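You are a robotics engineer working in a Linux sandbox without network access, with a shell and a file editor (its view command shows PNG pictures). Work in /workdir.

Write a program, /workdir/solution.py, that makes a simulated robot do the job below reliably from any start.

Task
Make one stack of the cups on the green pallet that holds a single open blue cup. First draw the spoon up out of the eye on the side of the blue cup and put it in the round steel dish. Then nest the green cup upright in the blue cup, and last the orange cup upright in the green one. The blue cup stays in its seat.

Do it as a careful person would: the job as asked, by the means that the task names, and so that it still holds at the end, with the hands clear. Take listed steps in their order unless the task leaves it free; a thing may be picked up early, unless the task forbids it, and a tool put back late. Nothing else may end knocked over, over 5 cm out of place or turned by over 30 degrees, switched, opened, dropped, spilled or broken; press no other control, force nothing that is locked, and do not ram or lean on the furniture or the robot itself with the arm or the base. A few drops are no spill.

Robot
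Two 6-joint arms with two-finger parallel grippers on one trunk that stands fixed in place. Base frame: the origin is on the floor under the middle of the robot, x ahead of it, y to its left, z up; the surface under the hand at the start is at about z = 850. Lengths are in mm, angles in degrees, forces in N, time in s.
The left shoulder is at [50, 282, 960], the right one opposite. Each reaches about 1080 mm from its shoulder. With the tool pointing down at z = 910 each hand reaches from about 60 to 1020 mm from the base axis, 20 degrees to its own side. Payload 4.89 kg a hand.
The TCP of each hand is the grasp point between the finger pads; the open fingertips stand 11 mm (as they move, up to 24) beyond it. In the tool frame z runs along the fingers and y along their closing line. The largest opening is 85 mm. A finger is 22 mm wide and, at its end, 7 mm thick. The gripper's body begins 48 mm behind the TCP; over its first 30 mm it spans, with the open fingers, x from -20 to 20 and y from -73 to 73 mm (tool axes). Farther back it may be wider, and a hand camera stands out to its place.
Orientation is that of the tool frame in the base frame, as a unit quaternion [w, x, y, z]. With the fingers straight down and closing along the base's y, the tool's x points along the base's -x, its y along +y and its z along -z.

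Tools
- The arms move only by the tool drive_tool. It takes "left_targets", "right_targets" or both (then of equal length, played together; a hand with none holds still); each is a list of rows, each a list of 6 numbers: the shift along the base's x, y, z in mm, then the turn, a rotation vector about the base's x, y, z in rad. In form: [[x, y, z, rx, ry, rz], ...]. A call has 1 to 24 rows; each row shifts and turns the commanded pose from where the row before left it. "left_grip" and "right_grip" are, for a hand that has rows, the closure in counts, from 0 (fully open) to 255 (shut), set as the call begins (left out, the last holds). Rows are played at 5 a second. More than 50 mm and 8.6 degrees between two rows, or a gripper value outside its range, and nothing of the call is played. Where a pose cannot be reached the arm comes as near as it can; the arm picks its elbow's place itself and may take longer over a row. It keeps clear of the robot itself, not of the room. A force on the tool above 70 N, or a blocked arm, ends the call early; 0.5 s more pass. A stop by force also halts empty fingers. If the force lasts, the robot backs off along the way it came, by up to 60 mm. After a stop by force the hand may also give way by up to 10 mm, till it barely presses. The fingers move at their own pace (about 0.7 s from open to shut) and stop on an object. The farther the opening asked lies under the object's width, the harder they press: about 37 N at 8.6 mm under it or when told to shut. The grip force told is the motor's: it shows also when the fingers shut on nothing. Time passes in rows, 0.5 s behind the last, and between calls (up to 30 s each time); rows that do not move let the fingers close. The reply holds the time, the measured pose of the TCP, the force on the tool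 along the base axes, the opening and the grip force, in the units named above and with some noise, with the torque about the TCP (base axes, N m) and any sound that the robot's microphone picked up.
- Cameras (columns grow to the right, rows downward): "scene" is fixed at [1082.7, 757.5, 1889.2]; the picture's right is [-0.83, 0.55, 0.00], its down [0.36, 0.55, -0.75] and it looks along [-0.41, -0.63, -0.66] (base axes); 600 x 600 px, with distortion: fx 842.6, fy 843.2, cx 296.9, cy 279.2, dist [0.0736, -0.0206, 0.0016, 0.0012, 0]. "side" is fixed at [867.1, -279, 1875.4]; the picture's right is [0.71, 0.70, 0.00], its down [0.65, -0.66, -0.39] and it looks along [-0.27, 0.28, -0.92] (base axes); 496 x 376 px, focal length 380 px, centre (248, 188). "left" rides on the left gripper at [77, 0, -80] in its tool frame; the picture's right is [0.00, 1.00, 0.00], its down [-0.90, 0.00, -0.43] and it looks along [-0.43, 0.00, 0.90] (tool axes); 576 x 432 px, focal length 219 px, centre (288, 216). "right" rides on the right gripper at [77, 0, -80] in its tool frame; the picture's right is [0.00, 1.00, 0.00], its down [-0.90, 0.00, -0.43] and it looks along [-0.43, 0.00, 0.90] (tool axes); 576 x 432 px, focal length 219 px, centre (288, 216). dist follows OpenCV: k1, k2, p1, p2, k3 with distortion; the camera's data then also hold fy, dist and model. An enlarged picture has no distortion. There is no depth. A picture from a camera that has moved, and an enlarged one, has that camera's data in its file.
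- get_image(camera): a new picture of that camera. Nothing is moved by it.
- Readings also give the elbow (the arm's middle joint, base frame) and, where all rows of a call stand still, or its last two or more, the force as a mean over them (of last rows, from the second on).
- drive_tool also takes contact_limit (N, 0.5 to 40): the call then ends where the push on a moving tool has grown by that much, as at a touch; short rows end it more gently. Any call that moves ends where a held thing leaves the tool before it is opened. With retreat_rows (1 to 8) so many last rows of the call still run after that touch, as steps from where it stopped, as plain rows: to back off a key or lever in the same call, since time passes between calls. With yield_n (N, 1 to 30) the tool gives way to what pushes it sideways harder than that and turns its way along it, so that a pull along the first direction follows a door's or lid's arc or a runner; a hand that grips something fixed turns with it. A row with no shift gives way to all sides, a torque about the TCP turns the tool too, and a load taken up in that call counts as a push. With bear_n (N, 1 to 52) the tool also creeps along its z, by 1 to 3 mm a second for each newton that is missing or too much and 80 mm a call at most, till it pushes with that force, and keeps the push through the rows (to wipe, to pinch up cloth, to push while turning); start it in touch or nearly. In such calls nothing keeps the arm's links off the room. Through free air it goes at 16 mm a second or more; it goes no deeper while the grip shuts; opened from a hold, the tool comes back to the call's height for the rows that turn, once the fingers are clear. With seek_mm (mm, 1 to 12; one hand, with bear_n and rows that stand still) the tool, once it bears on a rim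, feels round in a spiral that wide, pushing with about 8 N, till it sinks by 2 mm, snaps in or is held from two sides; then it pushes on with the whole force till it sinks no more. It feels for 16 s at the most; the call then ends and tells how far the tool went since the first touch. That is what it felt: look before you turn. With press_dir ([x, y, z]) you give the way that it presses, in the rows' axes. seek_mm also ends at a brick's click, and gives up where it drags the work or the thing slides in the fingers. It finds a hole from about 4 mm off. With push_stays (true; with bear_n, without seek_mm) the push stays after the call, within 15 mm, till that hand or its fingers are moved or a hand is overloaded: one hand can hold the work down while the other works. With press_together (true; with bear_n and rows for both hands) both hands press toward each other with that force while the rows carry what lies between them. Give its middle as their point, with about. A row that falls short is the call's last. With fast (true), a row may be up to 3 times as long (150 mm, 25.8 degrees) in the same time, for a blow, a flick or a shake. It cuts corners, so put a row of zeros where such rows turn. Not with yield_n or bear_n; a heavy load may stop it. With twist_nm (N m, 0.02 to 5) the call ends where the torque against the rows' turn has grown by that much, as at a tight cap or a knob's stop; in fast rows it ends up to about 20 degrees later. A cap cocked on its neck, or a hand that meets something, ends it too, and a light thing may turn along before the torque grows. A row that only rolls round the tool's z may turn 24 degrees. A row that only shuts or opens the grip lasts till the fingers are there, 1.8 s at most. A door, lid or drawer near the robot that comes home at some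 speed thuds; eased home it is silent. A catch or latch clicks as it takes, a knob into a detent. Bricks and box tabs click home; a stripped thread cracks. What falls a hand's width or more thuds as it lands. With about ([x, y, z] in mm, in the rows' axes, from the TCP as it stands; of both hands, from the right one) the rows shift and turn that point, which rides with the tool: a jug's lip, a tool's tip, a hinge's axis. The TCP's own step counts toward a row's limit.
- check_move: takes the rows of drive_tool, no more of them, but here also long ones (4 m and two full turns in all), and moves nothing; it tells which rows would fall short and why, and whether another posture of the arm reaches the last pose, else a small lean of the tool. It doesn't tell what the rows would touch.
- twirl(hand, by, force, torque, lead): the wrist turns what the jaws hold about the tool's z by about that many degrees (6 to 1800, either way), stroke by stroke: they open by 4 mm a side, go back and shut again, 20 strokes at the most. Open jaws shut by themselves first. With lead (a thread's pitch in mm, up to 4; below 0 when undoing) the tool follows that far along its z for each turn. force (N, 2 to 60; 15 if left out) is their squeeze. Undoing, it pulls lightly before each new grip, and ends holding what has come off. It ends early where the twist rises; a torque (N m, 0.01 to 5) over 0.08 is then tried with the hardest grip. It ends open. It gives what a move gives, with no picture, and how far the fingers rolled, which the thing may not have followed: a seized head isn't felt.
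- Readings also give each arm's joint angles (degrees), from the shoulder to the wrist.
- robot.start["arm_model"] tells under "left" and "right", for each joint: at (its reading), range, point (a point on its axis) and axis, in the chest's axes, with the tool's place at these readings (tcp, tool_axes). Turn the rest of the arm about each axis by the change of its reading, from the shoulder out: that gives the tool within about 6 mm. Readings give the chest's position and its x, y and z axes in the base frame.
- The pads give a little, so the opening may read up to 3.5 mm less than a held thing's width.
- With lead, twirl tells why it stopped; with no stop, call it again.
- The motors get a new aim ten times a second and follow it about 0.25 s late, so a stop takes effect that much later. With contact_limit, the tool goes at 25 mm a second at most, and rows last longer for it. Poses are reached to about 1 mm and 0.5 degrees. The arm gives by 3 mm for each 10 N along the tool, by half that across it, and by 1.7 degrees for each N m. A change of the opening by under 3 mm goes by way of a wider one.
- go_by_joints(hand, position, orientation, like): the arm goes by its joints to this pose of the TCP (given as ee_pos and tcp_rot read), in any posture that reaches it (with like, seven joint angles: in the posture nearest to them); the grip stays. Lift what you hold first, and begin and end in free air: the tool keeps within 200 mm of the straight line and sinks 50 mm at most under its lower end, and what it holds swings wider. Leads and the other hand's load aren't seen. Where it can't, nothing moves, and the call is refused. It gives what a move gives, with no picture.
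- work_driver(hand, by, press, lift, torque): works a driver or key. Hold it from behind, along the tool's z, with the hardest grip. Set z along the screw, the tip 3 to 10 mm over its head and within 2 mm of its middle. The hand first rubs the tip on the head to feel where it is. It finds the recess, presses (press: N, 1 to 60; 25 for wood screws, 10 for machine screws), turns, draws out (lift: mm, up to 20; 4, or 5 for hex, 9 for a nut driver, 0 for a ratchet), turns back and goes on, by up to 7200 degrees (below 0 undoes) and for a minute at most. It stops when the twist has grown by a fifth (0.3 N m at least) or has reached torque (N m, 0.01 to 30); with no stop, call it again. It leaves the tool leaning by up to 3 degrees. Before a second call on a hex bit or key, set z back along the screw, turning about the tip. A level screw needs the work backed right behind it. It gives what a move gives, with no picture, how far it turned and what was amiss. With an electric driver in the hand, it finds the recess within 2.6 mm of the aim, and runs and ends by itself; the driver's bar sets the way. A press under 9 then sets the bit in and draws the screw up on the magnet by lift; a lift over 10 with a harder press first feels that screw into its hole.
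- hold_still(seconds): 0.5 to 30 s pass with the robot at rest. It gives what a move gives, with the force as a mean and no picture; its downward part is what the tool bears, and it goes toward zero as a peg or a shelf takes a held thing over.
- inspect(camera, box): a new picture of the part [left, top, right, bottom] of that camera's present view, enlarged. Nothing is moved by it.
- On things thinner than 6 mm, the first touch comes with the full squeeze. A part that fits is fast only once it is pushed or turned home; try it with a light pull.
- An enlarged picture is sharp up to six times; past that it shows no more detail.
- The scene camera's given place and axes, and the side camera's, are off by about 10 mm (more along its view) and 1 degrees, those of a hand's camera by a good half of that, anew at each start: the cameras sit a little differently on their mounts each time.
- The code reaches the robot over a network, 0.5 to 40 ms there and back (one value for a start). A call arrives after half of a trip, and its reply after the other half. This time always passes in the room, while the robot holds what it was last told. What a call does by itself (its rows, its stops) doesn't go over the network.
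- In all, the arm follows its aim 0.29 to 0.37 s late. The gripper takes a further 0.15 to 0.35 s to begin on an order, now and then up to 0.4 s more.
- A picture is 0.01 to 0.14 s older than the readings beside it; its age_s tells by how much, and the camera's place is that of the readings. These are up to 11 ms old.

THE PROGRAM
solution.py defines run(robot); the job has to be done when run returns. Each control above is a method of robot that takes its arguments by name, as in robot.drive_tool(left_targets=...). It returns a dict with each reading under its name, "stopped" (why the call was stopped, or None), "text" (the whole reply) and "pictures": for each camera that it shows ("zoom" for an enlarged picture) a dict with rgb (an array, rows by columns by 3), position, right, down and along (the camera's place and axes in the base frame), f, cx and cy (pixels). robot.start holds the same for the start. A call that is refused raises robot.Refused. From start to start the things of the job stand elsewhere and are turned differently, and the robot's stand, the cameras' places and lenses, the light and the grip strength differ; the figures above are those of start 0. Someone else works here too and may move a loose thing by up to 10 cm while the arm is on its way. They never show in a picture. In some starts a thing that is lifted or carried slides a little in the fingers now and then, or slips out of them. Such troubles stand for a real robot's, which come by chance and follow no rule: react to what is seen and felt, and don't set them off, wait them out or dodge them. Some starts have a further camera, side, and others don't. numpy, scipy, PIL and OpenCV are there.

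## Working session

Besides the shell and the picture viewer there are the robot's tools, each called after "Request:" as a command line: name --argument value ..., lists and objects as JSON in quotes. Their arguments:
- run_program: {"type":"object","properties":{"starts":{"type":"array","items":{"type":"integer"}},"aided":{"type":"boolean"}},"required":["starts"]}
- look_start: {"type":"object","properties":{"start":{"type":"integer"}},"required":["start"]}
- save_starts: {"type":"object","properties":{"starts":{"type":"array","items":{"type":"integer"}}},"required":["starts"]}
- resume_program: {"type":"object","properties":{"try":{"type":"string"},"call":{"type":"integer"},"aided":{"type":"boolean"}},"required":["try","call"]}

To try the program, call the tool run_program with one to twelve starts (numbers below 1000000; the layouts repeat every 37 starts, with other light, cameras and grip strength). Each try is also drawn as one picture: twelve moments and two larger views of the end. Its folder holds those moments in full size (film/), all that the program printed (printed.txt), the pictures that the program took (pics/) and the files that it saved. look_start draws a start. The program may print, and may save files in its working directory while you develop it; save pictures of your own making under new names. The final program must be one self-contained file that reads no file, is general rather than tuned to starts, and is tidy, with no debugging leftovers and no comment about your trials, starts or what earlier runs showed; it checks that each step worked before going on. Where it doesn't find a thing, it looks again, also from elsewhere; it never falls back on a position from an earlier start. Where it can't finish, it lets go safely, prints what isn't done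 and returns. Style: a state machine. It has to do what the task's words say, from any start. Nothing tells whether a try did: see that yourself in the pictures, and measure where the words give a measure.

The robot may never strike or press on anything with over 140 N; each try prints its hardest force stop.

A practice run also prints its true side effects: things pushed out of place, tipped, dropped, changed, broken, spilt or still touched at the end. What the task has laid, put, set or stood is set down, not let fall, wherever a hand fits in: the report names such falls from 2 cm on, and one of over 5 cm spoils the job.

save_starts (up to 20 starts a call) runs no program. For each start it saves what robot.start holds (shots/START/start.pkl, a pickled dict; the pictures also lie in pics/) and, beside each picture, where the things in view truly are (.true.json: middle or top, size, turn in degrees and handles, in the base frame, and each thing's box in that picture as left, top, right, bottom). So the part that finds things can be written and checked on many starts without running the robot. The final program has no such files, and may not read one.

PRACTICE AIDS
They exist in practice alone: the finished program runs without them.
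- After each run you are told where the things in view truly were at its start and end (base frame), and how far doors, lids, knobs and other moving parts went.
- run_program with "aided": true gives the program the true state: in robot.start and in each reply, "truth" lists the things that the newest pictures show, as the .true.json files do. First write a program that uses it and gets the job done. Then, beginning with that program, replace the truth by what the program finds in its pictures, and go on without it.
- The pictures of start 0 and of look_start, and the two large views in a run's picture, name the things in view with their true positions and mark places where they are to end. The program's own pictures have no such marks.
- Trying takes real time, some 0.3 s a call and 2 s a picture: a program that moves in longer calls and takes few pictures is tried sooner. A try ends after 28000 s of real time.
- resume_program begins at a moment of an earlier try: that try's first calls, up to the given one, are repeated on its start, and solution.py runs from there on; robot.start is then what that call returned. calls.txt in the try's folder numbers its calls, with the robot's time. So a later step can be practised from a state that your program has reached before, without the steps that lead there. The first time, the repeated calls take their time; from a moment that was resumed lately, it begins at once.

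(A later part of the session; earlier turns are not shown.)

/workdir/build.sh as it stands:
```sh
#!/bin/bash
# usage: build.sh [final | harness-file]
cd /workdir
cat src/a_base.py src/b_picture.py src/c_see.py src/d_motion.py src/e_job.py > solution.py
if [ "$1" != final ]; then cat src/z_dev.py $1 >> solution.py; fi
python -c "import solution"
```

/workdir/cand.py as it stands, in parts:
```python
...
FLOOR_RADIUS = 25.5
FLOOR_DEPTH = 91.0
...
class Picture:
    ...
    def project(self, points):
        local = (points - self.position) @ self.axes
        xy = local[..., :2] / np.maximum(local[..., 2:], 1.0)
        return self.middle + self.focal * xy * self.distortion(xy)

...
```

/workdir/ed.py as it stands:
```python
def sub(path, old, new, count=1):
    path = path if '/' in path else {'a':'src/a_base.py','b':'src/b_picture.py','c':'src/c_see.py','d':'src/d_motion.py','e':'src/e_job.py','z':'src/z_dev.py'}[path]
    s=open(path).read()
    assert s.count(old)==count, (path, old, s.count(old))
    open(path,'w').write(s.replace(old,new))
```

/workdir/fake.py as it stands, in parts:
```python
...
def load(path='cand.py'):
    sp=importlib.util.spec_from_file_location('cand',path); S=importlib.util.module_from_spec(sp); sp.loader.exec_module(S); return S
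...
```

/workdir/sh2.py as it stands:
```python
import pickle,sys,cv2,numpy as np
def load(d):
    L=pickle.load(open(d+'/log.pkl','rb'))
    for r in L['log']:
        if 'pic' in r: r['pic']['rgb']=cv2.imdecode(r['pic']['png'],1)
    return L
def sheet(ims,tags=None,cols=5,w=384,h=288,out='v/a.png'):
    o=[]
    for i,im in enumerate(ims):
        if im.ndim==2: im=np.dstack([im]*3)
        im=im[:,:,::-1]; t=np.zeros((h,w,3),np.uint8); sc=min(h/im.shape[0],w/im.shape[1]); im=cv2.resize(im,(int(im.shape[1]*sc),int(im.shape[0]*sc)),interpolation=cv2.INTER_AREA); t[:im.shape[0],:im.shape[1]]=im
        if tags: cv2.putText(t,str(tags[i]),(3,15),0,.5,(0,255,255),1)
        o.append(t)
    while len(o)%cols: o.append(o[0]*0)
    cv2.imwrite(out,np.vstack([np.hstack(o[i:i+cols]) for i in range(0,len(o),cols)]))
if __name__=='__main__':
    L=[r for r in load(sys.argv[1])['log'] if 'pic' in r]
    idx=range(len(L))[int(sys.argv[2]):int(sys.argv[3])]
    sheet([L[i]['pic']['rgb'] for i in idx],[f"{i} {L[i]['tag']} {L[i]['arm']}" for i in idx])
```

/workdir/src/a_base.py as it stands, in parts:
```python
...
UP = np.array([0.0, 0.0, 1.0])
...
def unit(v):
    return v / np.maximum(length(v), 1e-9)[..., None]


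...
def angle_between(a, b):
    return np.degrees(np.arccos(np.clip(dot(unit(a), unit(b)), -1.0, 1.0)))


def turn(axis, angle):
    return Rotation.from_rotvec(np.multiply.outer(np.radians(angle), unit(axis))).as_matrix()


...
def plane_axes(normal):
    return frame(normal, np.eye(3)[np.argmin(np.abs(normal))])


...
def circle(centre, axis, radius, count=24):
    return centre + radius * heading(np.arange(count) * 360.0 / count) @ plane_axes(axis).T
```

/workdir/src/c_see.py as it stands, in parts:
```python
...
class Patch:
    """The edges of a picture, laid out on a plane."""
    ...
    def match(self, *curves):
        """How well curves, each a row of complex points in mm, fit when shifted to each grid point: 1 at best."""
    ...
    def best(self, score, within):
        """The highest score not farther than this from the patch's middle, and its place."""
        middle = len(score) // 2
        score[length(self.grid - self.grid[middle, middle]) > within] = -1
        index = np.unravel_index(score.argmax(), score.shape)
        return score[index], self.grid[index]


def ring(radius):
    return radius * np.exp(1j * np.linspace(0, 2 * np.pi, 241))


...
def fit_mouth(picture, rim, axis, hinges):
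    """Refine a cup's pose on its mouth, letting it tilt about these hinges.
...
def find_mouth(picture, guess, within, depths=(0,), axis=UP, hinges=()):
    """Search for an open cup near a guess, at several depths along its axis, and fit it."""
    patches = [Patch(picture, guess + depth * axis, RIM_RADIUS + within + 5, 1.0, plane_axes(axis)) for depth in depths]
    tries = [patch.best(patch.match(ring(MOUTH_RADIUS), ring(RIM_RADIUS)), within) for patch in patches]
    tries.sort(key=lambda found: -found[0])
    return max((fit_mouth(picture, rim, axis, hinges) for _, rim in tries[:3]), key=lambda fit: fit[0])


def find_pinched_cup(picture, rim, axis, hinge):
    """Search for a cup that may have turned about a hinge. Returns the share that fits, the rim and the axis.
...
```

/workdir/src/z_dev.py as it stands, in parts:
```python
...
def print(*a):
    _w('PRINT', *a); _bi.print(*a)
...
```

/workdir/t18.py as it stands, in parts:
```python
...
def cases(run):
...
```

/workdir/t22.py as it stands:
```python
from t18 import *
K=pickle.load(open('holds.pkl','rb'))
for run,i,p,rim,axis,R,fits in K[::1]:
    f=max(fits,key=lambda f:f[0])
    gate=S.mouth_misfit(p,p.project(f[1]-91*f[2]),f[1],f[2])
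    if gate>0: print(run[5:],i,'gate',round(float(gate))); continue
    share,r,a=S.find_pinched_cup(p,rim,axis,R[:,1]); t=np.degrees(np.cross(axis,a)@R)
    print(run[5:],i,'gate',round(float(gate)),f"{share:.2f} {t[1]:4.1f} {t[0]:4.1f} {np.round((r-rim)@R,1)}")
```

```bash
cd /workdir && cat > t20.py <<'EOF'
from t18 import *
keep=[]
for run in sorted(glob.glob('runs/036_*'))+sorted(glob.glob('runs/037_*')):
    for i,p,rim,axis,R in cases(run):
        c=R[:,1]
        if S.angle_between(axis,-R[:,2])<20: continue
        fits=[S.find_mouth(p,rim,16,(-15,-10,-5,0,5),S.turn(c,t)@axis,c) for t in (0,10,-10)]
        keep.append((run,i,p,rim,axis,R,fits))
pickle.dump(keep,open('holds.pkl','wb'))
EOF
OMP_NUM_THREADS=1 python t20.py; cat > t21.py <<'EOF'
from t18 import *
K=pickle.load(open('holds.pkl','rb'))
FD,FR=91,25.5
G=float(sys.argv[1]); N=int(sys.argv[2])
def aim(p,rim,axis):
    for _ in range(N):
        patch=S.Patch(p,rim-FD*axis,FR+25,0.8,S.plane_axes(axis))
        score,floor=patch.best(patch.match(S.ring(FR)),20)
        share,rim,axis,_=S.fit_mouth(p,rim,S.unit((1-G)*axis+G*S.unit(rim-floor)),())
    return share,score,rim,axis
sp=[]
for run,i,p,rim,axis,R,fits in K:
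    out=[];T=[]
    for f in fits:
        share,score,r,a=aim(p,f[1],f[2])
        t=np.degrees(np.cross(axis,a)@R); T.append(t)
        out.append(f"{share:.2f} {score:.2f} {t[1]:4.1f} {t[0]:4.1f}")
    sp.append(np.ptp(T,axis=0).max())
    if len(sys.argv)>3 and run[5:8]=='037': print(run[5:],i,' | '.join(out),np.round((r-rim)@R).astype(int),'tilt',round(float(S.angle_between(a,UP)),1))
print(G,N,np.round(np.percentile(sp,[50,90,100]),2))
EOF
for a in "1 4" "0.5 4" "0.6 4"; do OMP_NUM_THREADS=1 python t21.py $a & done; wait; OMP_NUM_THREADS=1 python t21.py 0.5 5 v
```

```text
0.6 4 [0.53 1.42 2.72]
1.0 4 [0.29 0.52 2.21]
0.5 4 [0.93 1.27 2.76]
037_start135 25 0.58 0.54  0.3 -1.3 | 0.59 0.54  0.1 -1.4 | 0.59 0.54 -0.2 -0.7 [ 1 -2 -1] tilt 8.7
037_start135 45 0.62 0.67 -0.6 -0.7 | 0.62 0.66 -0.5 -0.7 | 0.62 0.66 -0.6 -0.9 [ 1 -2  0] tilt 8.4
037_start136 25 0.60 0.63 -0.1 -0.8 | 0.61 0.63  0.2 -1.1 | 0.60 0.64 -0.4 -0.6 [ 0 -2 -1] tilt 8.0
037_start136 34 0.63 0.65  0.0 -0.8 | 0.62 0.65 -0.1 -0.5 | 0.63 0.65 -0.0 -0.7 [ 1 -2 -1] tilt 8.7
037_start242 25 0.59 0.56 -0.1 -0.7 | 0.60 0.54  0.2 -1.0 | 0.59 0.56 -0.1 -0.8 [ 1 -2  0] tilt 0.9
037_start244 25 0.60 0.55  0.2 -0.9 | 0.60 0.54  0.8 -1.0 | 0.60 0.54  0.5 -1.0 [ 1 -2 -1] tilt 1.6
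037_start98 31 0.60 0.58 -0.1 -1.3 | 0.60 0.58 -0.0 -1.4 | 0.60 0.58 -0.6 -0.8 [ 1 -2 -1] tilt 8.1
037_start98 51 0.60 0.59  3.3 -1.4 | 0.60 0.59  3.3 -1.5 | 0.60 0.58  3.2 -1.4 [ 1 -2  0] tilt 11.5
037_start98 52 0.54 0.57  6.2 -4.9 | 0.54 0.57  6.2 -4.9 | 0.54 0.57  5.8 -4.4 [ 1 -4  0] tilt 11.9
037_start98 53 0.59 0.61  3.3 -1.5 | 0.58 0.60  3.4 -1.4 | 0.59 0.61  3.0 -1.2 [ 1 -2  0] tilt 4.3
037_start98 54 0.53 0.56  5.6 -3.6 | 0.58 0.56  4.0 -2.0 | 0.59 0.57  4.2 -2.7 [ 0 -2  1] tilt 9.9
037_start98 55 0.58 0.59  3.4 -1.3 | 0.58 0.58  3.4 -1.3 | 0.59 0.59  3.1 -1.2 [ 1 -2  1] tilt 5.7
037_start98 56 0.61 0.58  7.7 -3.1 | 0.61 0.57  7.6 -3.2 | 0.61 0.59  7.6 -2.9 [ 0 -2  2] tilt 12.6
037_start98 78 0.58 0.57  0.5  1.1 | 0.58 0.57  0.5  1.1 | 0.58 0.57  0.5  1.2 [ 1  3 -1] tilt 9.4
037_start99 25 0.63 0.63 -0.5 -0.8 | 0.63 0.65 -0.6 -0.9 | 0.63 0.64 -0.6 -0.9 [ 1 -2  1] tilt 8.2
037_start99 34 0.61 0.74  1.7 -1.1 | 0.61 0.74  1.7 -1.2 | 0.62 0.75  1.3 -0.7 [ 1 -2  2] tilt 9.6
0.5 5 [0.57 0.87 2.47]
```

```bash
cd /workdir && cat > t25.py <<'EOF'
from t18 import *
K=pickle.load(open('holds.pkl','rb'))
ims=[];tags=[]
for run,i,p,rim,axis,R,fits in K:
    if run[5:]!='037_start98' or i not in (51,52,53,54,56,78): continue
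    share,r,a=S.find_pinched_cup(p,rim,axis,R[:,1])
    im=p.rgb.copy()
    for q in p.project(np.vstack([S.circle(r-91*a,a,25.5,40),S.circle(r,a,39.4,60)])): cv2.circle(im,tuple(np.round(q).astype(int)),1,(255,0,0),-1)
    ims.append(im[30:330,80:480]);tags.append(f'{run[5:]} {i} {share:.2f}')
sheet(ims,tags,cols=3,w=600,h=450)
EOF
python t25.py
```

```text
(no output)
```

View /workdir/v/a.png

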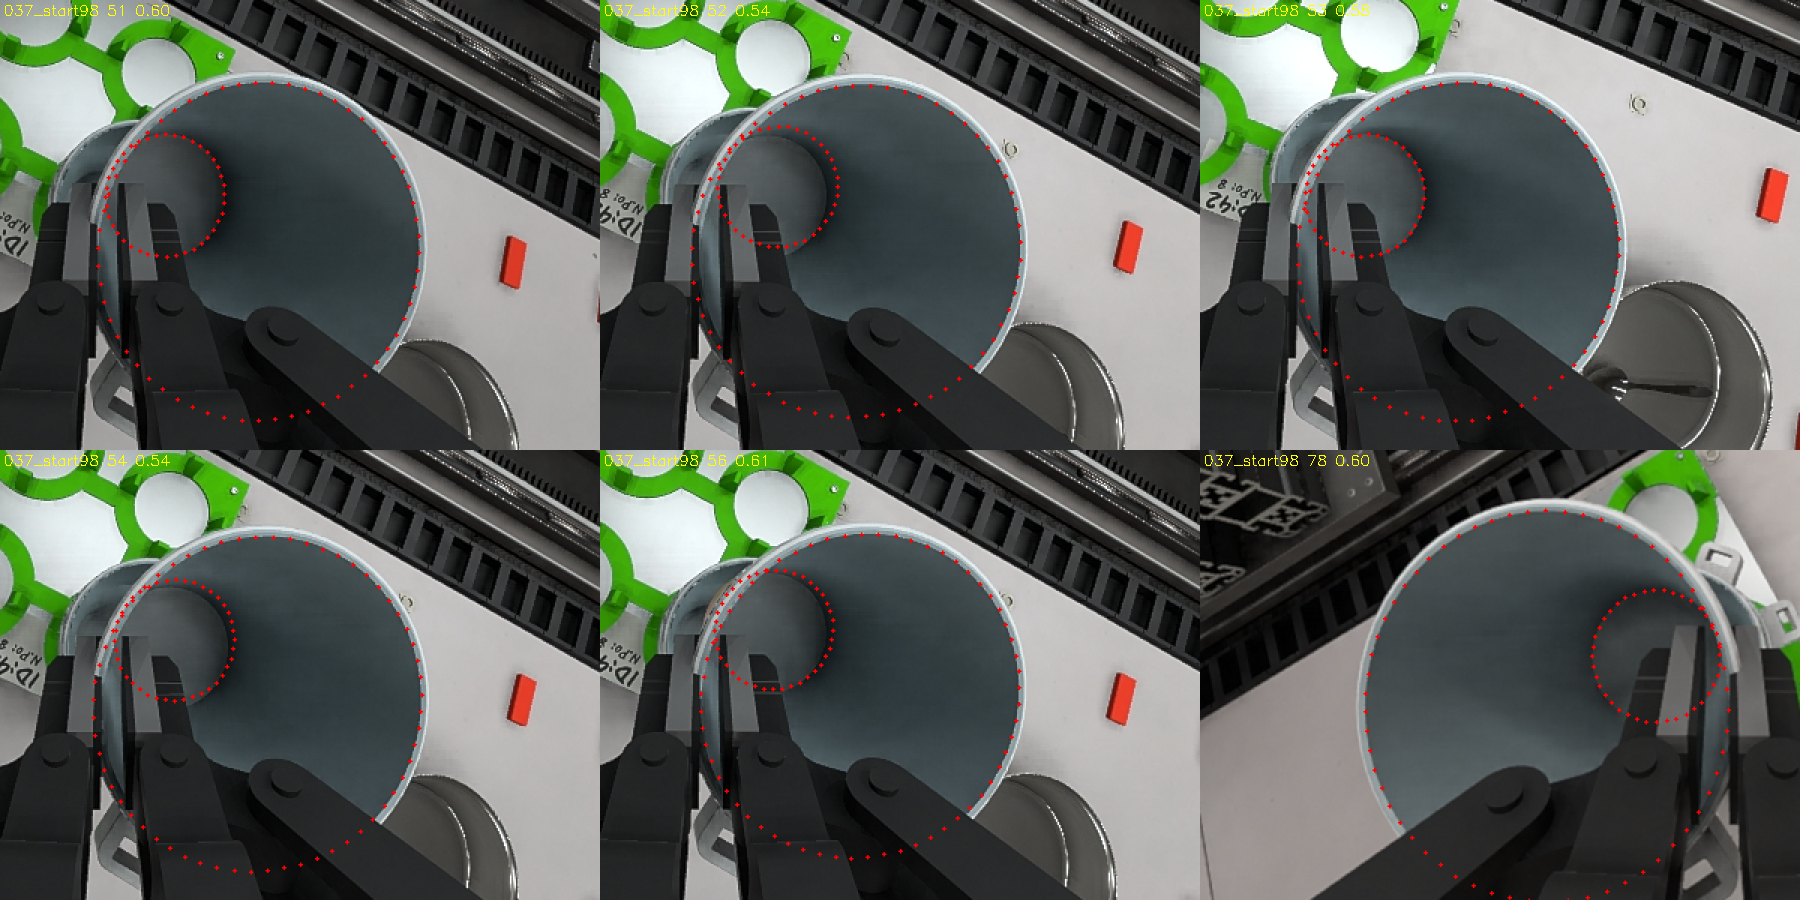

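```bash
cd /workdir && cat > t21.py <<'EOF'
from t18 import *
K=pickle.load(open('holds.pkl','rb'))
FD,FR=91,float(sys.argv[3])
FA=float(sys.argv[1]); ST=float(sys.argv[2])
def aim(p,rim,axis):
    for _ in range(3):
        patch=S.Patch(p,rim-FD*axis,FR+25,ST,S.plane_axes(axis),FA)
        score,floor=patch.best(patch.match(S.ring(FR)),20)
        share,rim,axis,_=S.fit_mouth(p,rim,S.unit(rim-floor),())
    return share,score,rim,axis
T=[];o=[]
for run,i,p,rim,axis,R,fits in K:
    f=max(fits,key=lambda f:f[0])
    share,score,r,a=aim(p,f[1],f[2])
    t=np.degrees(np.cross(axis,a)@R); T.append((share,score,abs(t[0])))
    if run[5:]=='037_start98' or abs(t[0])>2: o.append(f"{i}:{t[1]:.1f},{t[0]:.1f}")
T=np.array(T)
print(sys.argv[1:],'share',T[:,0].min().round(2),'score',T[:,1].min().round(2),np.median(T[:,1]).round(2),' '.join(o))
EOF
for a in "0.02 0.8 25.5" "0.04 0.8 25.5" "0.07 0.8 25.5" "0.02 0.5 25.5" "0.04 0.5 25.5" "0.04 0.5 26.3"; do OMP_NUM_THREADS=1 python t21.py $a & done; wait
```

```text
['0.02', '0.8', '25.5'] share 0.54 score 0.49 0.59 35:0.9,-2.9 31:-0.3,-1.3 51:3.3,-1.4 52:6.2,-4.9 53:3.4,-1.3 54:5.2,-3.9 55:3.3,-1.5 56:7.6,-3.2 78:0.3,1.0
['0.04', '0.8', '25.5'] share 0.58 score 0.41 0.5 31:-0.4,-0.9 51:3.3,-1.4 52:3.1,-1.4 53:3.4,-1.3 54:3.1,-1.4 55:3.3,-1.5 56:6.2,-1.5 78:0.3,1.0
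['0.07', '0.8', '25.5'] share 0.58 score 0.3 0.38 31:-0.3,-1.3 51:3.3,-1.4 52:3.1,-1.4 53:3.4,-1.3 54:3.1,-1.4 55:3.3,-1.5 56:6.5,-1.2 78:0.3,1.0
['0.02', '0.5', '25.5'] share 0.57 score 0.53 0.61 31:-0.2,-1.0 51:3.5,-1.5 52:3.3,-1.2 53:3.5,-1.5 54:3.4,-1.2 55:3.6,-1.3 56:6.8,-1.5 78:0.1,1.0
['0.04', '0.5', '26.3'] share 0.51 score 0.36 0.46 31:-0.1,-1.2 51:3.4,-0.9 52:3.2,-0.9 53:3.4,-0.8 54:3.3,-0.9 55:3.5,-0.7 56:6.8,-0.9 78:0.3,0.8
['0.04', '0.5', '25.5'] share 0.58 score 0.41 0.5 31:-0.1,-1.2 51:3.5,-1.5 52:3.3,-1.2 53:3.5,-1.5 54:3.4,-1.2 55:3.6,-1.3 56:6.8,-1.5 78:0.1,1.0
```

```bash
cd /workdir && python - <<'EOF'
from ed import sub
sub('c','''    for _ in range(4):
        patch = Patch(picture, rim - FLOOR_DEPTH * axis, FLOOR_RADIUS + 25, 0.8, plane_axes(axis))''','''    for _ in range(3):
        patch = Patch(picture, rim - FLOOR_DEPTH * axis, FLOOR_RADIUS + 25, 0.5, plane_axes(axis), faint=0.04)''')
sub('c','share > 0.45 and score > 0.4 else','share > 0.45 and score > 0.3 else')
EOF
./build.sh final; cp solution.py cand.py; awk 'length>120 {print FILENAME": "FNR": "length}' solution.py; python -m pyflakes solution.py 2>&1 | head; python - <<'EOF'
import re,ast
s=open('/workdir/solution.py').read()
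t=ast.parse(s)
names=set()
for n in ast.walk(t):
    if isinstance(n,(ast.FunctionDef,ast.ClassDef)): names.add(n.name)
    if isinstance(n,ast.Assign):
        for x in n.targets:
            for y in ast.walk(x):
                if isinstance(y,ast.Name): names.add(y.id)
                if isinstance(y,ast.Attribute): names.add(y.attr)
    if isinstance(n,ast.alias): names.add(n.asname or n.name)
print([n for n in names if len(re.findall(r'\b'+n+r'\b',s))<2])
print(len(s.split('\n')))
EOF
grep -n "#" solution.py | cut -c1-140; OMP_NUM_THREADS=1 python t22.py | grep -v "gate [0-9]" | awk '{print $5,$6,$7}' | tr '\n' ';'
```

```text
python3.13: No module named pyflakes
['check_stack', 'nest_cup', 'lay_spoon', 'find_spoon', 'draw_spoon', 'recover', 'survey', 'find_cup', 'pinch_cup', 'raise_cup', 'drag_spoon', 'fetch_spoon']
1433
23:# The hand and the arm.
35:# For each measure of an arm's posture: its limits, the easy range between them, and the strain per unit outside it.
45:# For the left arm, and mirrored for the right: where it rests, and the places from which and at which it surveys.
52:# Views of the stack that tell the mount of a hand's camera: azimuth from the arm's side, elevation, distance, roll.
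55:# The cups.
76:# The spoon. Its outlines are halves, from the widest part of its bowl, with the real axis toward the bowl's tip.
85:# The dish.
94:# Lowest hue, highest hue and least saturation; lime is the colour of the pallets.
114:# ---------------------------------------------------------------- geometry
195:# ---------------------------------------------------------------- pictures
244:# ---------------------------------------------------------------- colours
295:# ---------------------------------------------------------------- outlines
572:# ---------------------------------------------------------------- arms and free space
814:# ---------------------------------------------------------------- grips
888:# ---------------------------------------------------------------- the job
940:    # ------------------------------------------------------------ shared steps
1093:    # ------------------------------------------------------------ looking over the table
1136:    # ------------------------------------------------------------ the spoon
1275:    # ------------------------------------------------------------ the cups
0.59 -0.3 -1.2;0.59 -0.2 -1.1;0.61 -0.9 -1.0;0.61 -1.0 -1.1;0.58 1.8 -1.1;0.59 1.7 -1.0;0.59 -1.2 -0.9;0.58 -1.2 -0.9;0.61 0.1 -1.0;0.59 0.5 -1.2;0.60 -0.6 -1.1;0.62 -0.5 -1.1;0.58 -0.2 -0.9;0.62 -0.3 -0.8;0.59 -0.5 -1.0;0.60 -0.4 -0.7;0.58 0.3 -1.2;0.62 -0.1 -1.3;0.60 0.1 -0.9;0.63 0.4 -1.1;0.60 0.1 -1.0;0.60 0.2 -0.9;0.61 -0.1 -1.2;0.60 3.5 -1.5;0.60 3.3 -1.2;0.58 3.5 -1.5;0.59 3.4 -1.2;0.58 3.6 -1.3;0.60 6.8 -1.5;0.59 0.1 1.0;0.63 -0.6 -0.9;0.61 1.6 -1.0;
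```

Request:
run_program --starts '[260,261,262,264,266,268,270,272,274,276,278,283]'

```text
start 260: the program ran to its end; ended at 170 s after 122 calls; force stops 0; side effects: none; picture: runs/042_start260/film.png
truly, at the start (base frame, mm): coffee spoon middle [844.0, -140.0, 942.0], turned -24.0 degrees; steel parts dish middle [845.0, -337.0, 871.0], turned -13.0 degrees; cup middle [497.0, -266.0, 898.0], turned 24.0 degrees; cup middle [852.0, -101.0, 925.0], turned -100.0 degrees; cup middle [598.0, 174.0, 898.0], turned -150.0 degrees
truly, at the end (base frame, mm): coffee spoon middle [842.0, -338.0, 867.0], turned 105.0 degrees; steel parts dish middle [845.0, -337.0, 871.0], turned -13.0 degrees; cup middle [860.0, -86.0, 949.0], turned 36.0 degrees; cup middle [851.0, -99.0, 925.0], turned -102.0 degrees; cup middle [846.0, -87.0, 972.0], turned 147.0 degrees; lid stopper middle [528.0, 735.0, 872.0], turned to 0.0 degrees (shut 0.0, open 80.0)
truly, parts that move: lid stopper turns from 0 (shut) to 80 (open) degrees: 0 at the start, 0 to 0 on the way, 0 at the end
Done: the spoon is in the dish and the cups are stacked.

start 261: the program ran to its end; ended at 326 s after 235 calls; force stops 0; side effects: none; picture: runs/042_start261/film.png
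truly, at the start (base frame, mm): coffee spoon middle [894.0, -115.0, 942.0], turned -24.0 degrees; steel parts dish middle [603.0, -447.0, 871.0], turned 171.0 degrees; cup middle [483.0, -157.0, 898.0], turned 172.0 degrees; cup middle [902.0, -76.0, 925.0], turned -100.0 degrees; cup middle [444.0, -6.0, 898.0], turned -116.0 degrees
truly, at the end (base frame, mm): coffee spoon middle [601.0, -447.0, 867.0], turned 75.0 degrees; steel parts dish middle [603.0, -447.0, 871.0], turned 171.0 degrees; cup middle [902.0, -58.0, 951.0], turned 111.0 degrees; cup middle [903.0, -74.0, 925.0], turned -103.0 degrees; cup middle [898.0, -62.0, 975.0], turned 151.0 degrees
nest_cup: the load has slipped out of the fingers
nest_cup: the load has slipped out of the fingers
Done: the spoon is in the dish and the cups are stacked.

start 262: the program ran to its end; ended at 202 s after 157 calls; force stops 0; side effects: none; picture: runs/042_start262/film.png
truly, at the start (base frame, mm): coffee spoon middle [679.0, -7.0, 942.0], turned -24.0 degrees; steel parts dish middle [446.0, -271.0, 871.0], turned -67.0 degrees; cup middle [362.0, 17.0, 898.0], turned -21.0 degrees; cup middle [687.0, 32.0, 925.0], turned -100.0 degrees; cup middle [412.0, 367.0, 898.0], turned 112.0 degrees; L-shaped puzzle piece middle [634.0, -414.0, 853.0], turned -172.0 degrees
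truly, at the end (base frame, mm): coffee spoon middle [442.0, -272.0, 867.0], turned 92.0 degrees; steel parts dish middle [446.0, -271.0, 871.0], turned -67.0 degrees; cup middle [694.0, 37.0, 949.0], turned -39.0 degrees; cup middle [686.0, 34.0, 925.0], turned -102.0 degrees; cup middle [682.0, 36.0, 972.0], turned -132.0 degrees; lid stopper middle [479.0, 685.0, 872.0], turned to 0.0 degrees (shut 0.0, open 80.0); cup lid middle [469.0, 703.0, 860.0], turned 110.0 degrees
truly, parts that move: lid stopper turns from 0 (shut) to 80 (open) degrees: 0 at the start, 0 to 0 on the way, 0 at the end; red emergency stop slides from 0 (shut) to 8 (open) mm: 0 at the start, 0 to 0 on the way, 0 at the end
pinch_cup: the orange cup is not as it was seen
Done: the spoon is in the dish and the cups are stacked.

start 264: the program ran to its end; ended at 169 s after 124 calls; force stops 0; side effects: none; picture: runs/042_start264/film.png
truly, at the start (base frame, mm): coffee spoon middle [844.0, -58.0, 942.0], turned -24.0 degrees; steel parts dish middle [707.0, -340.0, 871.0], turned 59.0 degrees; cup middle [479.0, -256.0, 898.0], turned 92.0 degrees; cup middle [852.0, -19.0, 925.0], turned -100.0 degrees; cup middle [471.0, 2.0, 898.0], turned -154.0 degrees; cup pallet middle [650.0, -605.0, 875.0], turned -90.0 degrees; puzzle tray middle [620.0, 470.0, 856.0], turned -88.0 degrees; lid stopper middle [528.0, 785.0, 872.0], turned to 0.0 degrees (shut 0.0, open 80.0); L-shaped puzzle piece middle [799.0, -466.0, 853.0], turned -172.0 degrees; cup lid middle [519.0, 804.0, 860.0], turned 110.0 degrees; stepped puzzle piece middle [811.0, -563.0, 853.0], turned -174.0 degrees; puzzle tile middle [835.0, -510.0, 853.0], turned -84.0 degrees
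truly, at the end (base frame, mm): coffee spoon middle [706.0, -340.0, 867.0], turned 74.0 degrees; steel parts dish middle [707.0, -340.0, 871.0], turned 59.0 degrees; cup middle [849.0, -2.0, 949.0], turned 104.0 degrees; cup middle [850.0, -18.0, 925.0], turned -99.0 degrees; cup middle [844.0, -6.0, 972.0], turned 149.0 degrees
truly, parts that move: lid stopper turns from 0 (shut) to 80 (open) degrees: 0 at the start, 0 to 0 on the way, 0 at the end
Done: the spoon is in the dish and the cups are stacked.

start 266: the program ran to its end; ended at 170 s after 123 calls; force stops 0; side effects: none; picture: runs/042_start266/film.png
truly, at the start (base frame, mm): coffee spoon middle [844.0, -100.0, 942.0], turned -24.0 degrees; steel parts dish middle [550.0, -366.0, 871.0], turned -37.0 degrees; cup middle [617.0, -149.0, 898.0], turned 75.0 degrees; cup middle [852.0, -61.0, 925.0], turned -100.0 degrees; cup middle [396.0, -8.0, 898.0], turned 16.0 degrees
truly, at the end (base frame, mm): coffee spoon middle [543.0, -366.0, 867.0], turned 91.0 degrees; steel parts dish middle [550.0, -366.0, 871.0], turned -37.0 degrees; cup middle [857.0, -43.0, 949.0], turned 78.0 degrees; cup middle [853.0, -59.0, 925.0], turned -102.0 degrees; cup middle [863.0, -53.0, 972.0], turned -12.0 degrees
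truly, parts that move: lid stopper turns from 0 (shut) to 80 (open) degrees: 0 at the start, 0 to 0 on the way, 0 at the end
Done: the spoon is in the dish and the cups are stacked.

start 268: the program ran to its end; ended at 298 s after 222 calls; force stops 0; side effects: none; picture: runs/042_start268/film.png
truly, at the start (base frame, mm): coffee spoon middle [773.0, 43.0, 942.0], turned -24.0 degrees; steel parts dish middle [625.0, -227.0, 871.0], turned 176.0 degrees; cup middle [450.0, 26.0, 898.0], turned -38.0 degrees; cup middle [781.0, 82.0, 925.0], turned -100.0 degrees; cup middle [451.0, 197.0, 898.0], turned 55.0 degrees; puzzle tray middle [620.0, 420.0, 856.0], turned -88.0 degrees; cup pallet middle [839.0, 144.0, 875.0], turned -90.0 degrees
truly, at the end (base frame, mm): coffee spoon middle [625.0, -229.0, 867.0], turned 90.0 degrees; steel parts dish middle [625.0, -227.0, 871.0], turned 176.0 degrees; cup middle [785.0, 97.0, 950.0], turned 71.0 degrees; cup middle [780.0, 81.0, 925.0], turned -101.0 degrees; cup middle [787.0, 96.0, 974.0], turned 48.0 degrees
truly, parts that move: lid stopper turns from 0 (shut) to 80 (open) degrees: 0 at the start, 0 to 0 on the way, 0 at the end
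nest_cup: the load has slipped out of the fingers
pinch_cup: the green cup is not as it was seen
Done: the spoon is in the dish and the cups are stacked.

start 270: the program ran to its end; ended at 165 s after 122 calls; force stops 0; side effects: none; picture: runs/042_start270/film.png
truly, at the start (base frame, mm): coffee spoon middle [842.0, -94.0, 943.0], turned -38.0 degrees; steel parts dish middle [626.0, -303.0, 871.0], turned -160.0 degrees; cup middle [701.0, -67.0, 898.0], turned 93.0 degrees; cup middle [849.0, -55.0, 926.0], turned -100.0 degrees; cup middle [638.0, 166.0, 898.0], turned 165.0 degrees
truly, at the end (base frame, mm): coffee spoon middle [619.0, -303.0, 867.0], turned 87.0 degrees; steel parts dish middle [626.0, -303.0, 871.0], turned -159.0 degrees; cup middle [847.0, -37.0, 951.0], turned 93.0 degrees; cup middle [846.0, -53.0, 926.0], turned -102.0 degrees; cup middle [840.0, -41.0, 976.0], turned 149.0 degrees; lid stopper middle [528.0, 685.0, 872.0], turned to 0.0 degrees (shut 0.0, open 80.0); cup lid middle [519.0, 704.0, 860.0], turned 110.0 degrees
truly, parts that move: lid stopper turns from 0 (shut) to 80 (open) degrees: 0 at the start, 0 to 0 on the way, 0 at the end
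Done: the spoon is in the dish and the cups are stacked.

start 272: the program ran to its end; ended at 203 s after 139 calls; force stops 0; side effects: none; picture: runs/042_start272/film.png
truly, at the start (base frame, mm): coffee spoon middle [852.0, -7.0, 942.0], turned -24.0 degrees; steel parts dish middle [438.0, -319.0, 871.0], turned 41.0 degrees; cup middle [464.0, -82.0, 898.0], turned 48.0 degrees; cup middle [860.0, 32.0, 925.0], turned -100.0 degrees; cup middle [488.0, 275.0, 898.0], turned -169.0 degrees
truly, at the end (base frame, mm): coffee spoon middle [435.0, -316.0, 867.0], turned 81.0 degrees; steel parts dish middle [438.0, -319.0, 871.0], turned 41.0 degrees; cup middle [868.0, 43.0, 949.0], turned 35.0 degrees; cup middle [860.0, 30.0, 925.0], turned -100.0 degrees; cup middle [854.0, 34.0, 972.0], turned -149.0 degrees
truly, parts that move: lid stopper turns from 0 (shut) to 80 (open) degrees: 0 at the start, 0 to 0 on the way, 0 at the end
Done: the spoon is in the dish and the cups are stacked.

start 274: the program ran to its end; ended at 196 s after 138 calls; force stops 0; side effects: none; picture: runs/042_start274/film.png
truly, at the start (base frame, mm): coffee spoon middle [658.0, 43.0, 942.0], turned -24.0 degrees; steel parts dish middle [347.0, -299.0, 871.0], turned 57.0 degrees; cup middle [287.0, -52.0, 898.0], turned 57.0 degrees; cup middle [666.0, 82.0, 925.0], turned -100.0 degrees; cup middle [326.0, 151.0, 898.0], turned -17.0 degrees; L-shaped puzzle piece middle [612.0, -364.0, 853.0], turned -172.0 degrees; puzzle tray middle [570.0, 420.0, 856.0], turned -88.0 degrees; cup pallet middle [724.0, 144.0, 875.0], turned -90.0 degrees; puzzle tile middle [648.0, -409.0, 853.0], turned -84.0 degrees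; stepped puzzle piece middle [624.0, -462.0, 853.0], turned -174.0 degrees
truly, at the end (base frame, mm): coffee spoon middle [342.0, -301.0, 867.0], turned 91.0 degrees; steel parts dish middle [347.0, -299.0, 871.0], turned 57.0 degrees; cup middle [674.0, 96.0, 950.0], turned 27.0 degrees; cup middle [665.0, 84.0, 925.0], turned -100.0 degrees; cup middle [669.0, 84.0, 976.0], turned -74.0 degrees; lid stopper middle [479.0, 735.0, 872.0], turned to 0.0 degrees (shut 0.0, open 80.0); cup lid middle [469.0, 753.0, 860.0], turned 110.0 degrees
truly, parts that move: lid stopper turns from 0 (shut) to 80 (open) degrees: 0 at the start, 0 to 0 on the way, 0 at the end
Done: the spoon is in the dish and the cups are stacked.

start 276: the program ran to its end; ended at 333 s after 242 calls; force stops 0; side effects: none; picture: runs/042_start276/film.png
truly, at the start (base frame, mm): coffee spoon middle [784.0, 93.0, 942.0], turned -24.0 degrees; steel parts dish middle [459.0, -274.0, 871.0], turned 13.0 degrees; cup middle [661.0, 69.0, 898.0], turned -168.0 degrees; cup middle [792.0, 132.0, 925.0], turned -100.0 degrees; cup middle [332.0, 164.0, 898.0], turned -175.0 degrees; puzzle tray middle [620.0, 470.0, 856.0], turned -88.0 degrees; cup pallet middle [850.0, 194.0, 875.0], turned -90.0 degrees; L-shaped puzzle piece middle [738.0, -314.0, 853.0], turned -172.0 degrees
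truly, at the end (base frame, mm): coffee spoon middle [479.0, -280.0, 867.0], turned 67.0 degrees; steel parts dish middle [459.0, -274.0, 871.0], turned 13.0 degrees; cup middle [788.0, 137.0, 949.0], turned -144.0 degrees; cup middle [793.0, 134.0, 925.0], turned -99.0 degrees; cup middle [799.0, 150.0, 972.0], turned 58.0 degrees
lay_spoon: the load has slipped out of the fingers
pinch_cup: the green cup is not as it was seen
nest_cup: the load has slipped out of the fingers
Done: the spoon is in the dish and the cups are stacked.

start 278: the program ran to its end; ended at 192 s after 141 calls; force stops 0; side effects: none; picture: runs/042_start278/film.png
truly, at the start (base frame, mm): coffee spoon middle [844.0, -137.0, 942.0], turned -24.0 degrees; steel parts dish middle [476.0, -381.0, 871.0], turned -92.0 degrees; cup middle [507.0, -162.0, 898.0], turned -49.0 degrees; cup middle [852.0, -98.0, 925.0], turned -100.0 degrees; cup middle [439.0, -3.0, 898.0], turned -43.0 degrees
truly, at the end (base frame, mm): coffee spoon middle [476.0, -380.0, 867.0], turned 83.0 degrees; steel parts dish middle [476.0, -381.0, 871.0], turned -92.0 degrees; cup middle [856.0, -95.0, 949.0], turned -56.0 degrees; cup middle [850.0, -96.0, 925.0], turned -104.0 degrees; cup middle [856.0, -96.0, 974.0], turned -62.0 degrees; lid stopper middle [528.0, 685.0, 872.0], turned to 0.0 degrees (shut 0.0, open 80.0); cup lid middle [519.0, 704.0, 860.0], turned 110.0 degrees
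truly, parts that move: lid stopper turns from 0 (shut) to 80 (open) degrees: 0 at the start, 0 to 0 on the way, 0 at the end
pinch_cup: the green cup is not as it was seen
Done: the spoon is in the dish and the cups are stacked.

start 283: the program ran to its end; ended at 223 s after 159 calls; force stops 0; side effects: none; picture: runs/042_start283/film.png
truly, at the start (base frame, mm): coffee spoon middle [894.0, -72.0, 942.0], turned -24.0 degrees; steel parts dish middle [856.0, -311.0, 871.0], turned 104.0 degrees; cup middle [636.0, -132.0, 898.0], turned -51.0 degrees; cup middle [902.0, -33.0, 925.0], turned -100.0 degrees; cup middle [824.0, 210.0, 898.0], turned -162.0 degrees; puzzle tray middle [670.0, 370.0, 856.0], turned -88.0 degrees
truly, at the end (base frame, mm): coffee spoon middle [853.0, -311.0, 867.0], turned 105.0 degrees; steel parts dish middle [856.0, -311.0, 871.0], turned 104.0 degrees; cup middle [911.0, -30.0, 951.0], turned -46.0 degrees; cup middle [903.0, -32.0, 925.0], turned -102.0 degrees; cup middle [897.0, -22.0, 976.0], turned 168.0 degrees
truly, parts that move: rail carriage slides from 0 (shut) to 300 (open) mm: 0 at the start, 0 to 0 on the way, 0 at the end
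pinch_cup: the orange cup is not as it was seen
Done: the spoon is in the dish and the cups are stacked.
```

Request:
run_program --starts '[282,284,288,30,31,32,33,34,35,36]'

```text
start 282: the program ran to its end; ended at 337 s after 235 calls; force stops 0; side effects: cup tipped; cup was pushed out of place; picture: runs/043_start282/film.png
truly, at the start (base frame, mm): coffee spoon middle [894.0, 119.0, 942.0], turned -24.0 degrees; steel parts dish middle [600.0, -125.0, 871.0], turned 142.0 degrees; cup middle [465.0, 46.0, 898.0], turned -90.0 degrees; cup middle [902.0, 158.0, 925.0], turned -100.0 degrees; cup middle [542.0, 423.0, 898.0], turned -3.0 degrees; puzzle tray middle [670.0, 420.0, 856.0], turned -88.0 degrees
truly, at the end (base frame, mm): coffee spoon middle [616.0, -129.0, 867.0], turned 79.0 degrees; steel parts dish middle [600.0, -125.0, 871.0], turned 142.0 degrees; cup middle [465.0, 46.0, 898.0], turned -90.0 degrees; cup middle [794.0, 148.0, 880.0], turned -93.0 degrees; cup middle [542.0, 423.0, 898.0], turned -3.0 degrees
truly, parts that move: rail carriage slides from 0 (shut) to 300 (open) mm: 0 at the start, 0 to 0 on the way, 0 at the end
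check_stack: the top of the stack is not seen
check_stack: the top of the stack is not seen
check_stack: the top of the stack is not seen
check_stack: the top of the stack is not seen
check_stack: the top of the stack is not seen
check_stack: the top of the stack is not seen
check_stack: the top of the stack is not seen
Not done: the green cup is not nested; the orange cup is not nested.

start 284: the program ran to its end; ended at 200 s after 140 calls; force stops 0; side effects: none; picture: runs/043_start284/film.png
truly, at the start (base frame, mm): coffee spoon middle [894.0, -59.0, 942.0], turned -24.0 degrees; steel parts dish middle [811.0, -196.0, 871.0], turned -82.0 degrees; cup middle [480.0, -104.0, 898.0], turned 133.0 degrees; cup middle [902.0, -20.0, 925.0], turned -100.0 degrees; cup middle [679.0, 120.0, 898.0], turned -59.0 degrees
truly, at the end (base frame, mm): coffee spoon middle [828.0, -194.0, 867.0], turned 94.0 degrees; steel parts dish middle [811.0, -196.0, 871.0], turned -82.0 degrees; cup middle [900.0, -5.0, 951.0], turned 113.0 degrees; cup middle [901.0, -21.0, 925.0], turned -102.0 degrees; cup middle [906.0, -20.0, 974.0], turned -67.0 degrees
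lay_spoon: the load has slipped out of the fingers
Done: the spoon is in the dish and the cups are stacked.

start 288: the program ran to its end; ended at 224 s after 158 calls; force stops 0; side effects: none; picture: runs/043_start288/film.png
truly, at the start (base frame, mm): coffee spoon middle [894.0, 123.0, 942.0], turned -24.0 degrees; steel parts dish middle [706.0, -199.0, 871.0], turned -179.0 degrees; cup middle [452.0, 19.0, 898.0], turned -6.0 degrees; cup middle [902.0, 162.0, 925.0], turned -100.0 degrees; cup middle [720.0, 216.0, 898.0], turned -127.0 degrees; puzzle tray middle [670.0, 420.0, 856.0], turned -88.0 degrees
truly, at the end (base frame, mm): coffee spoon middle [716.0, -203.0, 867.0], turned 75.0 degrees; steel parts dish middle [706.0, -199.0, 871.0], turned -179.0 degrees; cup middle [914.0, 175.0, 951.0], turned 18.0 degrees; cup middle [907.0, 164.0, 925.0], turned -83.0 degrees; cup middle [901.0, 165.0, 974.0], turned -122.0 degrees
truly, parts that move: rail carriage slides from 0 (shut) to 300 (open) mm: 0 at the start, 0 to 0 on the way, 0 at the end
pinch_cup: the orange cup is not as it was seen
Done: the spoon is in the dish and the cups are stacked.

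start 30: the program ran to its end; ended at 201 s after 137 calls; force stops 0; side effects: none; picture: runs/043_start30/film.png
truly, at the start (base frame, mm): coffee spoon middle [794.0, 26.0, 942.0], turned -24.0 degrees; steel parts dish middle [392.0, -158.0, 871.0], turned -142.0 degrees; cup middle [458.0, 21.0, 898.0], turned 41.0 degrees; cup middle [802.0, 65.0, 925.0], turned -100.0 degrees; cup middle [642.0, 258.0, 898.0], turned -23.0 degrees; puzzle tray middle [570.0, 470.0, 856.0], turned -88.0 degrees
truly, at the end (base frame, mm): coffee spoon middle [394.0, -162.0, 867.0], turned 121.0 degrees; steel parts dish middle [392.0, -158.0, 871.0], turned -142.0 degrees; cup middle [810.0, 80.0, 949.0], turned 31.0 degrees; cup middle [801.0, 67.0, 925.0], turned -101.0 degrees; cup middle [809.0, 70.0, 972.0], turned -36.0 degrees; cup pallet middle [600.0, -605.0, 875.0], turned -90.0 degrees
Done: the spoon is in the dish and the cups are stacked.

start 31: the program ran to its end; ended at 254 s after 182 calls; force stops 0; side effects: none; picture: runs/043_start31/film.png
truly, at the start (base frame, mm): coffee spoon middle [800.0, 43.0, 942.0], turned -24.0 degrees; steel parts dish middle [719.0, -182.0, 871.0], turned -52.0 degrees; cup middle [534.0, 2.0, 898.0], turned 114.0 degrees; cup middle [808.0, 82.0, 925.0], turned -100.0 degrees; cup middle [635.0, 148.0, 898.0], turned -26.0 degrees
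truly, at the end (base frame, mm): coffee spoon middle [718.0, -181.0, 867.0], turned 88.0 degrees; steel parts dish middle [719.0, -182.0, 871.0], turned -52.0 degrees; cup middle [805.0, 99.0, 949.0], turned 124.0 degrees; cup middle [808.0, 84.0, 925.0], turned -101.0 degrees; cup middle [817.0, 87.0, 972.0], turned -34.0 degrees
nest_cup: the load has slipped out of the fingers
Done: the spoon is in the dish and the cups are stacked.

start 32: the program ran to its end; ended at 231 s after 158 calls; force stops 0; side effects: none; picture: runs/043_start32/film.png
truly, at the start (base frame, mm): coffee spoon middle [879.0, 43.0, 942.0], turned -24.0 degrees; steel parts dish middle [802.0, -112.0, 871.0], turned -160.0 degrees; cup middle [660.0, 62.0, 898.0], turned -174.0 degrees; cup middle [887.0, 82.0, 925.0], turned -100.0 degrees; cup middle [533.0, 243.0, 898.0], turned 129.0 degrees
truly, at the end (base frame, mm): coffee spoon middle [804.0, -113.0, 867.0], turned 108.0 degrees; steel parts dish middle [802.0, -112.0, 871.0], turned -160.0 degrees; cup middle [881.0, 85.0, 949.0], turned -144.0 degrees; cup middle [887.0, 82.0, 925.0], turned -96.0 degrees; cup middle [882.0, 97.0, 972.0], turned 129.0 degrees
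truly, parts that move: rail carriage slides from 0 (shut) to 300 (open) mm: 0 at the start, 0 to 0 on the way, 0 at the end
pinch_cup: the green cup is not as it was seen
Done: the spoon is in the dish and the cups are stacked.

start 33: the program ran to its end; ended at 221 s after 157 calls; force stops 0; side effects: none; picture: runs/043_start33/film.png
truly, at the start (base frame, mm): coffee spoon middle [794.0, -10.0, 942.0], turned -24.0 degrees; steel parts dish middle [422.0, -272.0, 871.0], turned 10.0 degrees; cup middle [683.0, -16.0, 898.0], turned -108.0 degrees; cup middle [802.0, 29.0, 925.0], turned -100.0 degrees; cup middle [424.0, 199.0, 898.0], turned 151.0 degrees; puzzle tray middle [570.0, 420.0, 856.0], turned -88.0 degrees
truly, at the end (base frame, mm): coffee spoon middle [417.0, -273.0, 867.0], turned 90.0 degrees; steel parts dish middle [422.0, -272.0, 871.0], turned 10.0 degrees; cup middle [804.0, 30.0, 950.0], turned -93.0 degrees; cup middle [802.0, 30.0, 925.0], turned -102.0 degrees; cup middle [803.0, 46.0, 976.0], turned 97.0 degrees; lid stopper middle [479.0, 735.0, 872.0], turned to 0.0 degrees (shut 0.0, open 80.0); cup lid middle [469.0, 753.0, 860.0], turned 110.0 degrees
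truly, parts that move: lid stopper turns from 0 (shut) to 80 (open) degrees: 0 at the start, 0 to 0 on the way, 0 at the end
pinch_cup: the orange cup is not as it was seen
Done: the spoon is in the dish and the cups are stacked.

start 34: the program ran to its end; ended at 183 s after 130 calls; force stops 0; side effects: none; picture: runs/043_start34/film.png
truly, at the start (base frame, mm): coffee spoon middle [662.0, 43.0, 942.0], turned -99.0 degrees; steel parts dish middle [425.0, 10.0, 871.0], turned 126.0 degrees; cup middle [644.0, -57.0, 898.0], turned -161.0 degrees; cup middle [669.0, 82.0, 925.0], turned -100.0 degrees; cup middle [345.0, 218.0, 898.0], turned -111.0 degrees; L-shaped puzzle piece middle [616.0, -364.0, 853.0], turned -172.0 degrees; puzzle tile middle [653.0, -409.0, 853.0], turned -84.0 degrees; cup pallet middle [728.0, 144.0, 876.0], turned -90.0 degrees; puzzle tray middle [620.0, 420.0, 856.0], turned -88.0 degrees; stepped puzzle piece middle [628.0, -462.0, 853.0], turned -174.0 degrees
truly, at the end (base frame, mm): coffee spoon middle [426.0, 11.0, 867.0], turned 83.0 degrees; steel parts dish middle [425.0, 10.0, 871.0], turned 126.0 degrees; cup middle [663.0, 88.0, 949.0], turned -152.0 degrees; cup middle [669.0, 83.0, 925.0], turned -102.0 degrees; cup middle [678.0, 88.0, 974.0], turned -24.0 degrees
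truly, parts that move: lid stopper turns from 0 (shut) to 80 (open) degrees: 0 at the start, 0 to 0 on the way, 0 at the end
Done: the spoon is in the dish and the cups are stacked.

start 35: the program ran to its end; ended at 206 s after 141 calls; force stops 0; side effects: none; picture: runs/043_start35/film.png
truly, at the start (base frame, mm): coffee spoon middle [844.0, 64.0, 942.0], turned -24.0 degrees; steel parts dish middle [839.0, -226.0, 873.0], turned -107.0 degrees; cup middle [673.0, -64.0, 898.0], turned -22.0 degrees; cup middle [852.0, 103.0, 925.0], turned -100.0 degrees; cup middle [465.0, 411.0, 898.0], turned 61.0 degrees; puzzle tray middle [620.0, 370.0, 856.0], turned -88.0 degrees
truly, at the end (base frame, mm): coffee spoon middle [841.0, -222.0, 869.0], turned 104.0 degrees; steel parts dish middle [839.0, -226.0, 873.0], turned -106.0 degrees; cup middle [863.0, 112.0, 950.0], turned -6.0 degrees; cup middle [853.0, 105.0, 925.0], turned -102.0 degrees; cup middle [863.0, 112.0, 973.0], turned -6.0 degrees
truly, parts that move: rail carriage slides from 0 (shut) to 300 (open) mm: 0 at the start, 0 to 0 on the way, 0 at the end; lid stopper turns from 0 (shut) to 80 (open) degrees: 0 at the start, 0 to 0 on the way, 0 at the end
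Done: the spoon is in the dish and the cups are stacked.

start 36: the program ran to its end; ended at 490 s after 327 calls; force stops 0; side effects: none; picture: runs/043_start36/film.png
truly, at the start (base frame, mm): coffee spoon middle [937.0, 43.0, 942.0], turned -24.0 degrees; steel parts dish middle [521.0, -189.0, 871.0], turned -152.0 degrees; cup middle [687.0, 38.0, 898.0], turned 88.0 degrees; cup middle [945.0, 82.0, 925.0], turned -100.0 degrees; cup middle [699.0, 221.0, 898.0], turned -93.0 degrees; puzzle tray middle [670.0, 420.0, 856.0], turned -88.0 degrees
truly, at the end (base frame, mm): coffee spoon middle [531.0, -189.0, 867.0], turned 90.0 degrees; steel parts dish middle [521.0, -189.0, 871.0], turned -152.0 degrees; cup middle [955.0, 95.0, 949.0], turned 24.0 degrees; cup middle [947.0, 83.0, 925.0], turned -89.0 degrees; cup middle [944.0, 84.0, 972.0], turned -111.0 degrees
truly, parts that move: rail carriage slides from 0 (shut) to 300 (open) mm: 0 at the start, 0 to 0 on the way, 0 at the end; lid stopper turns from 0 (shut) to 80 (open) degrees: 0 at the start, 0 to 0 on the way, 0 at the end; red emergency stop slides from 0 (shut) to 8 (open) mm: 0 at the start, 0 to 0 on the way, 0 at the end
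nest_cup: the load has slipped out of the fingers
nest_cup: the load has slipped out of the fingers
pinch_cup: the load has slipped out of the fingers
Done: the spoon is in the dish and the cups are stacked.
```

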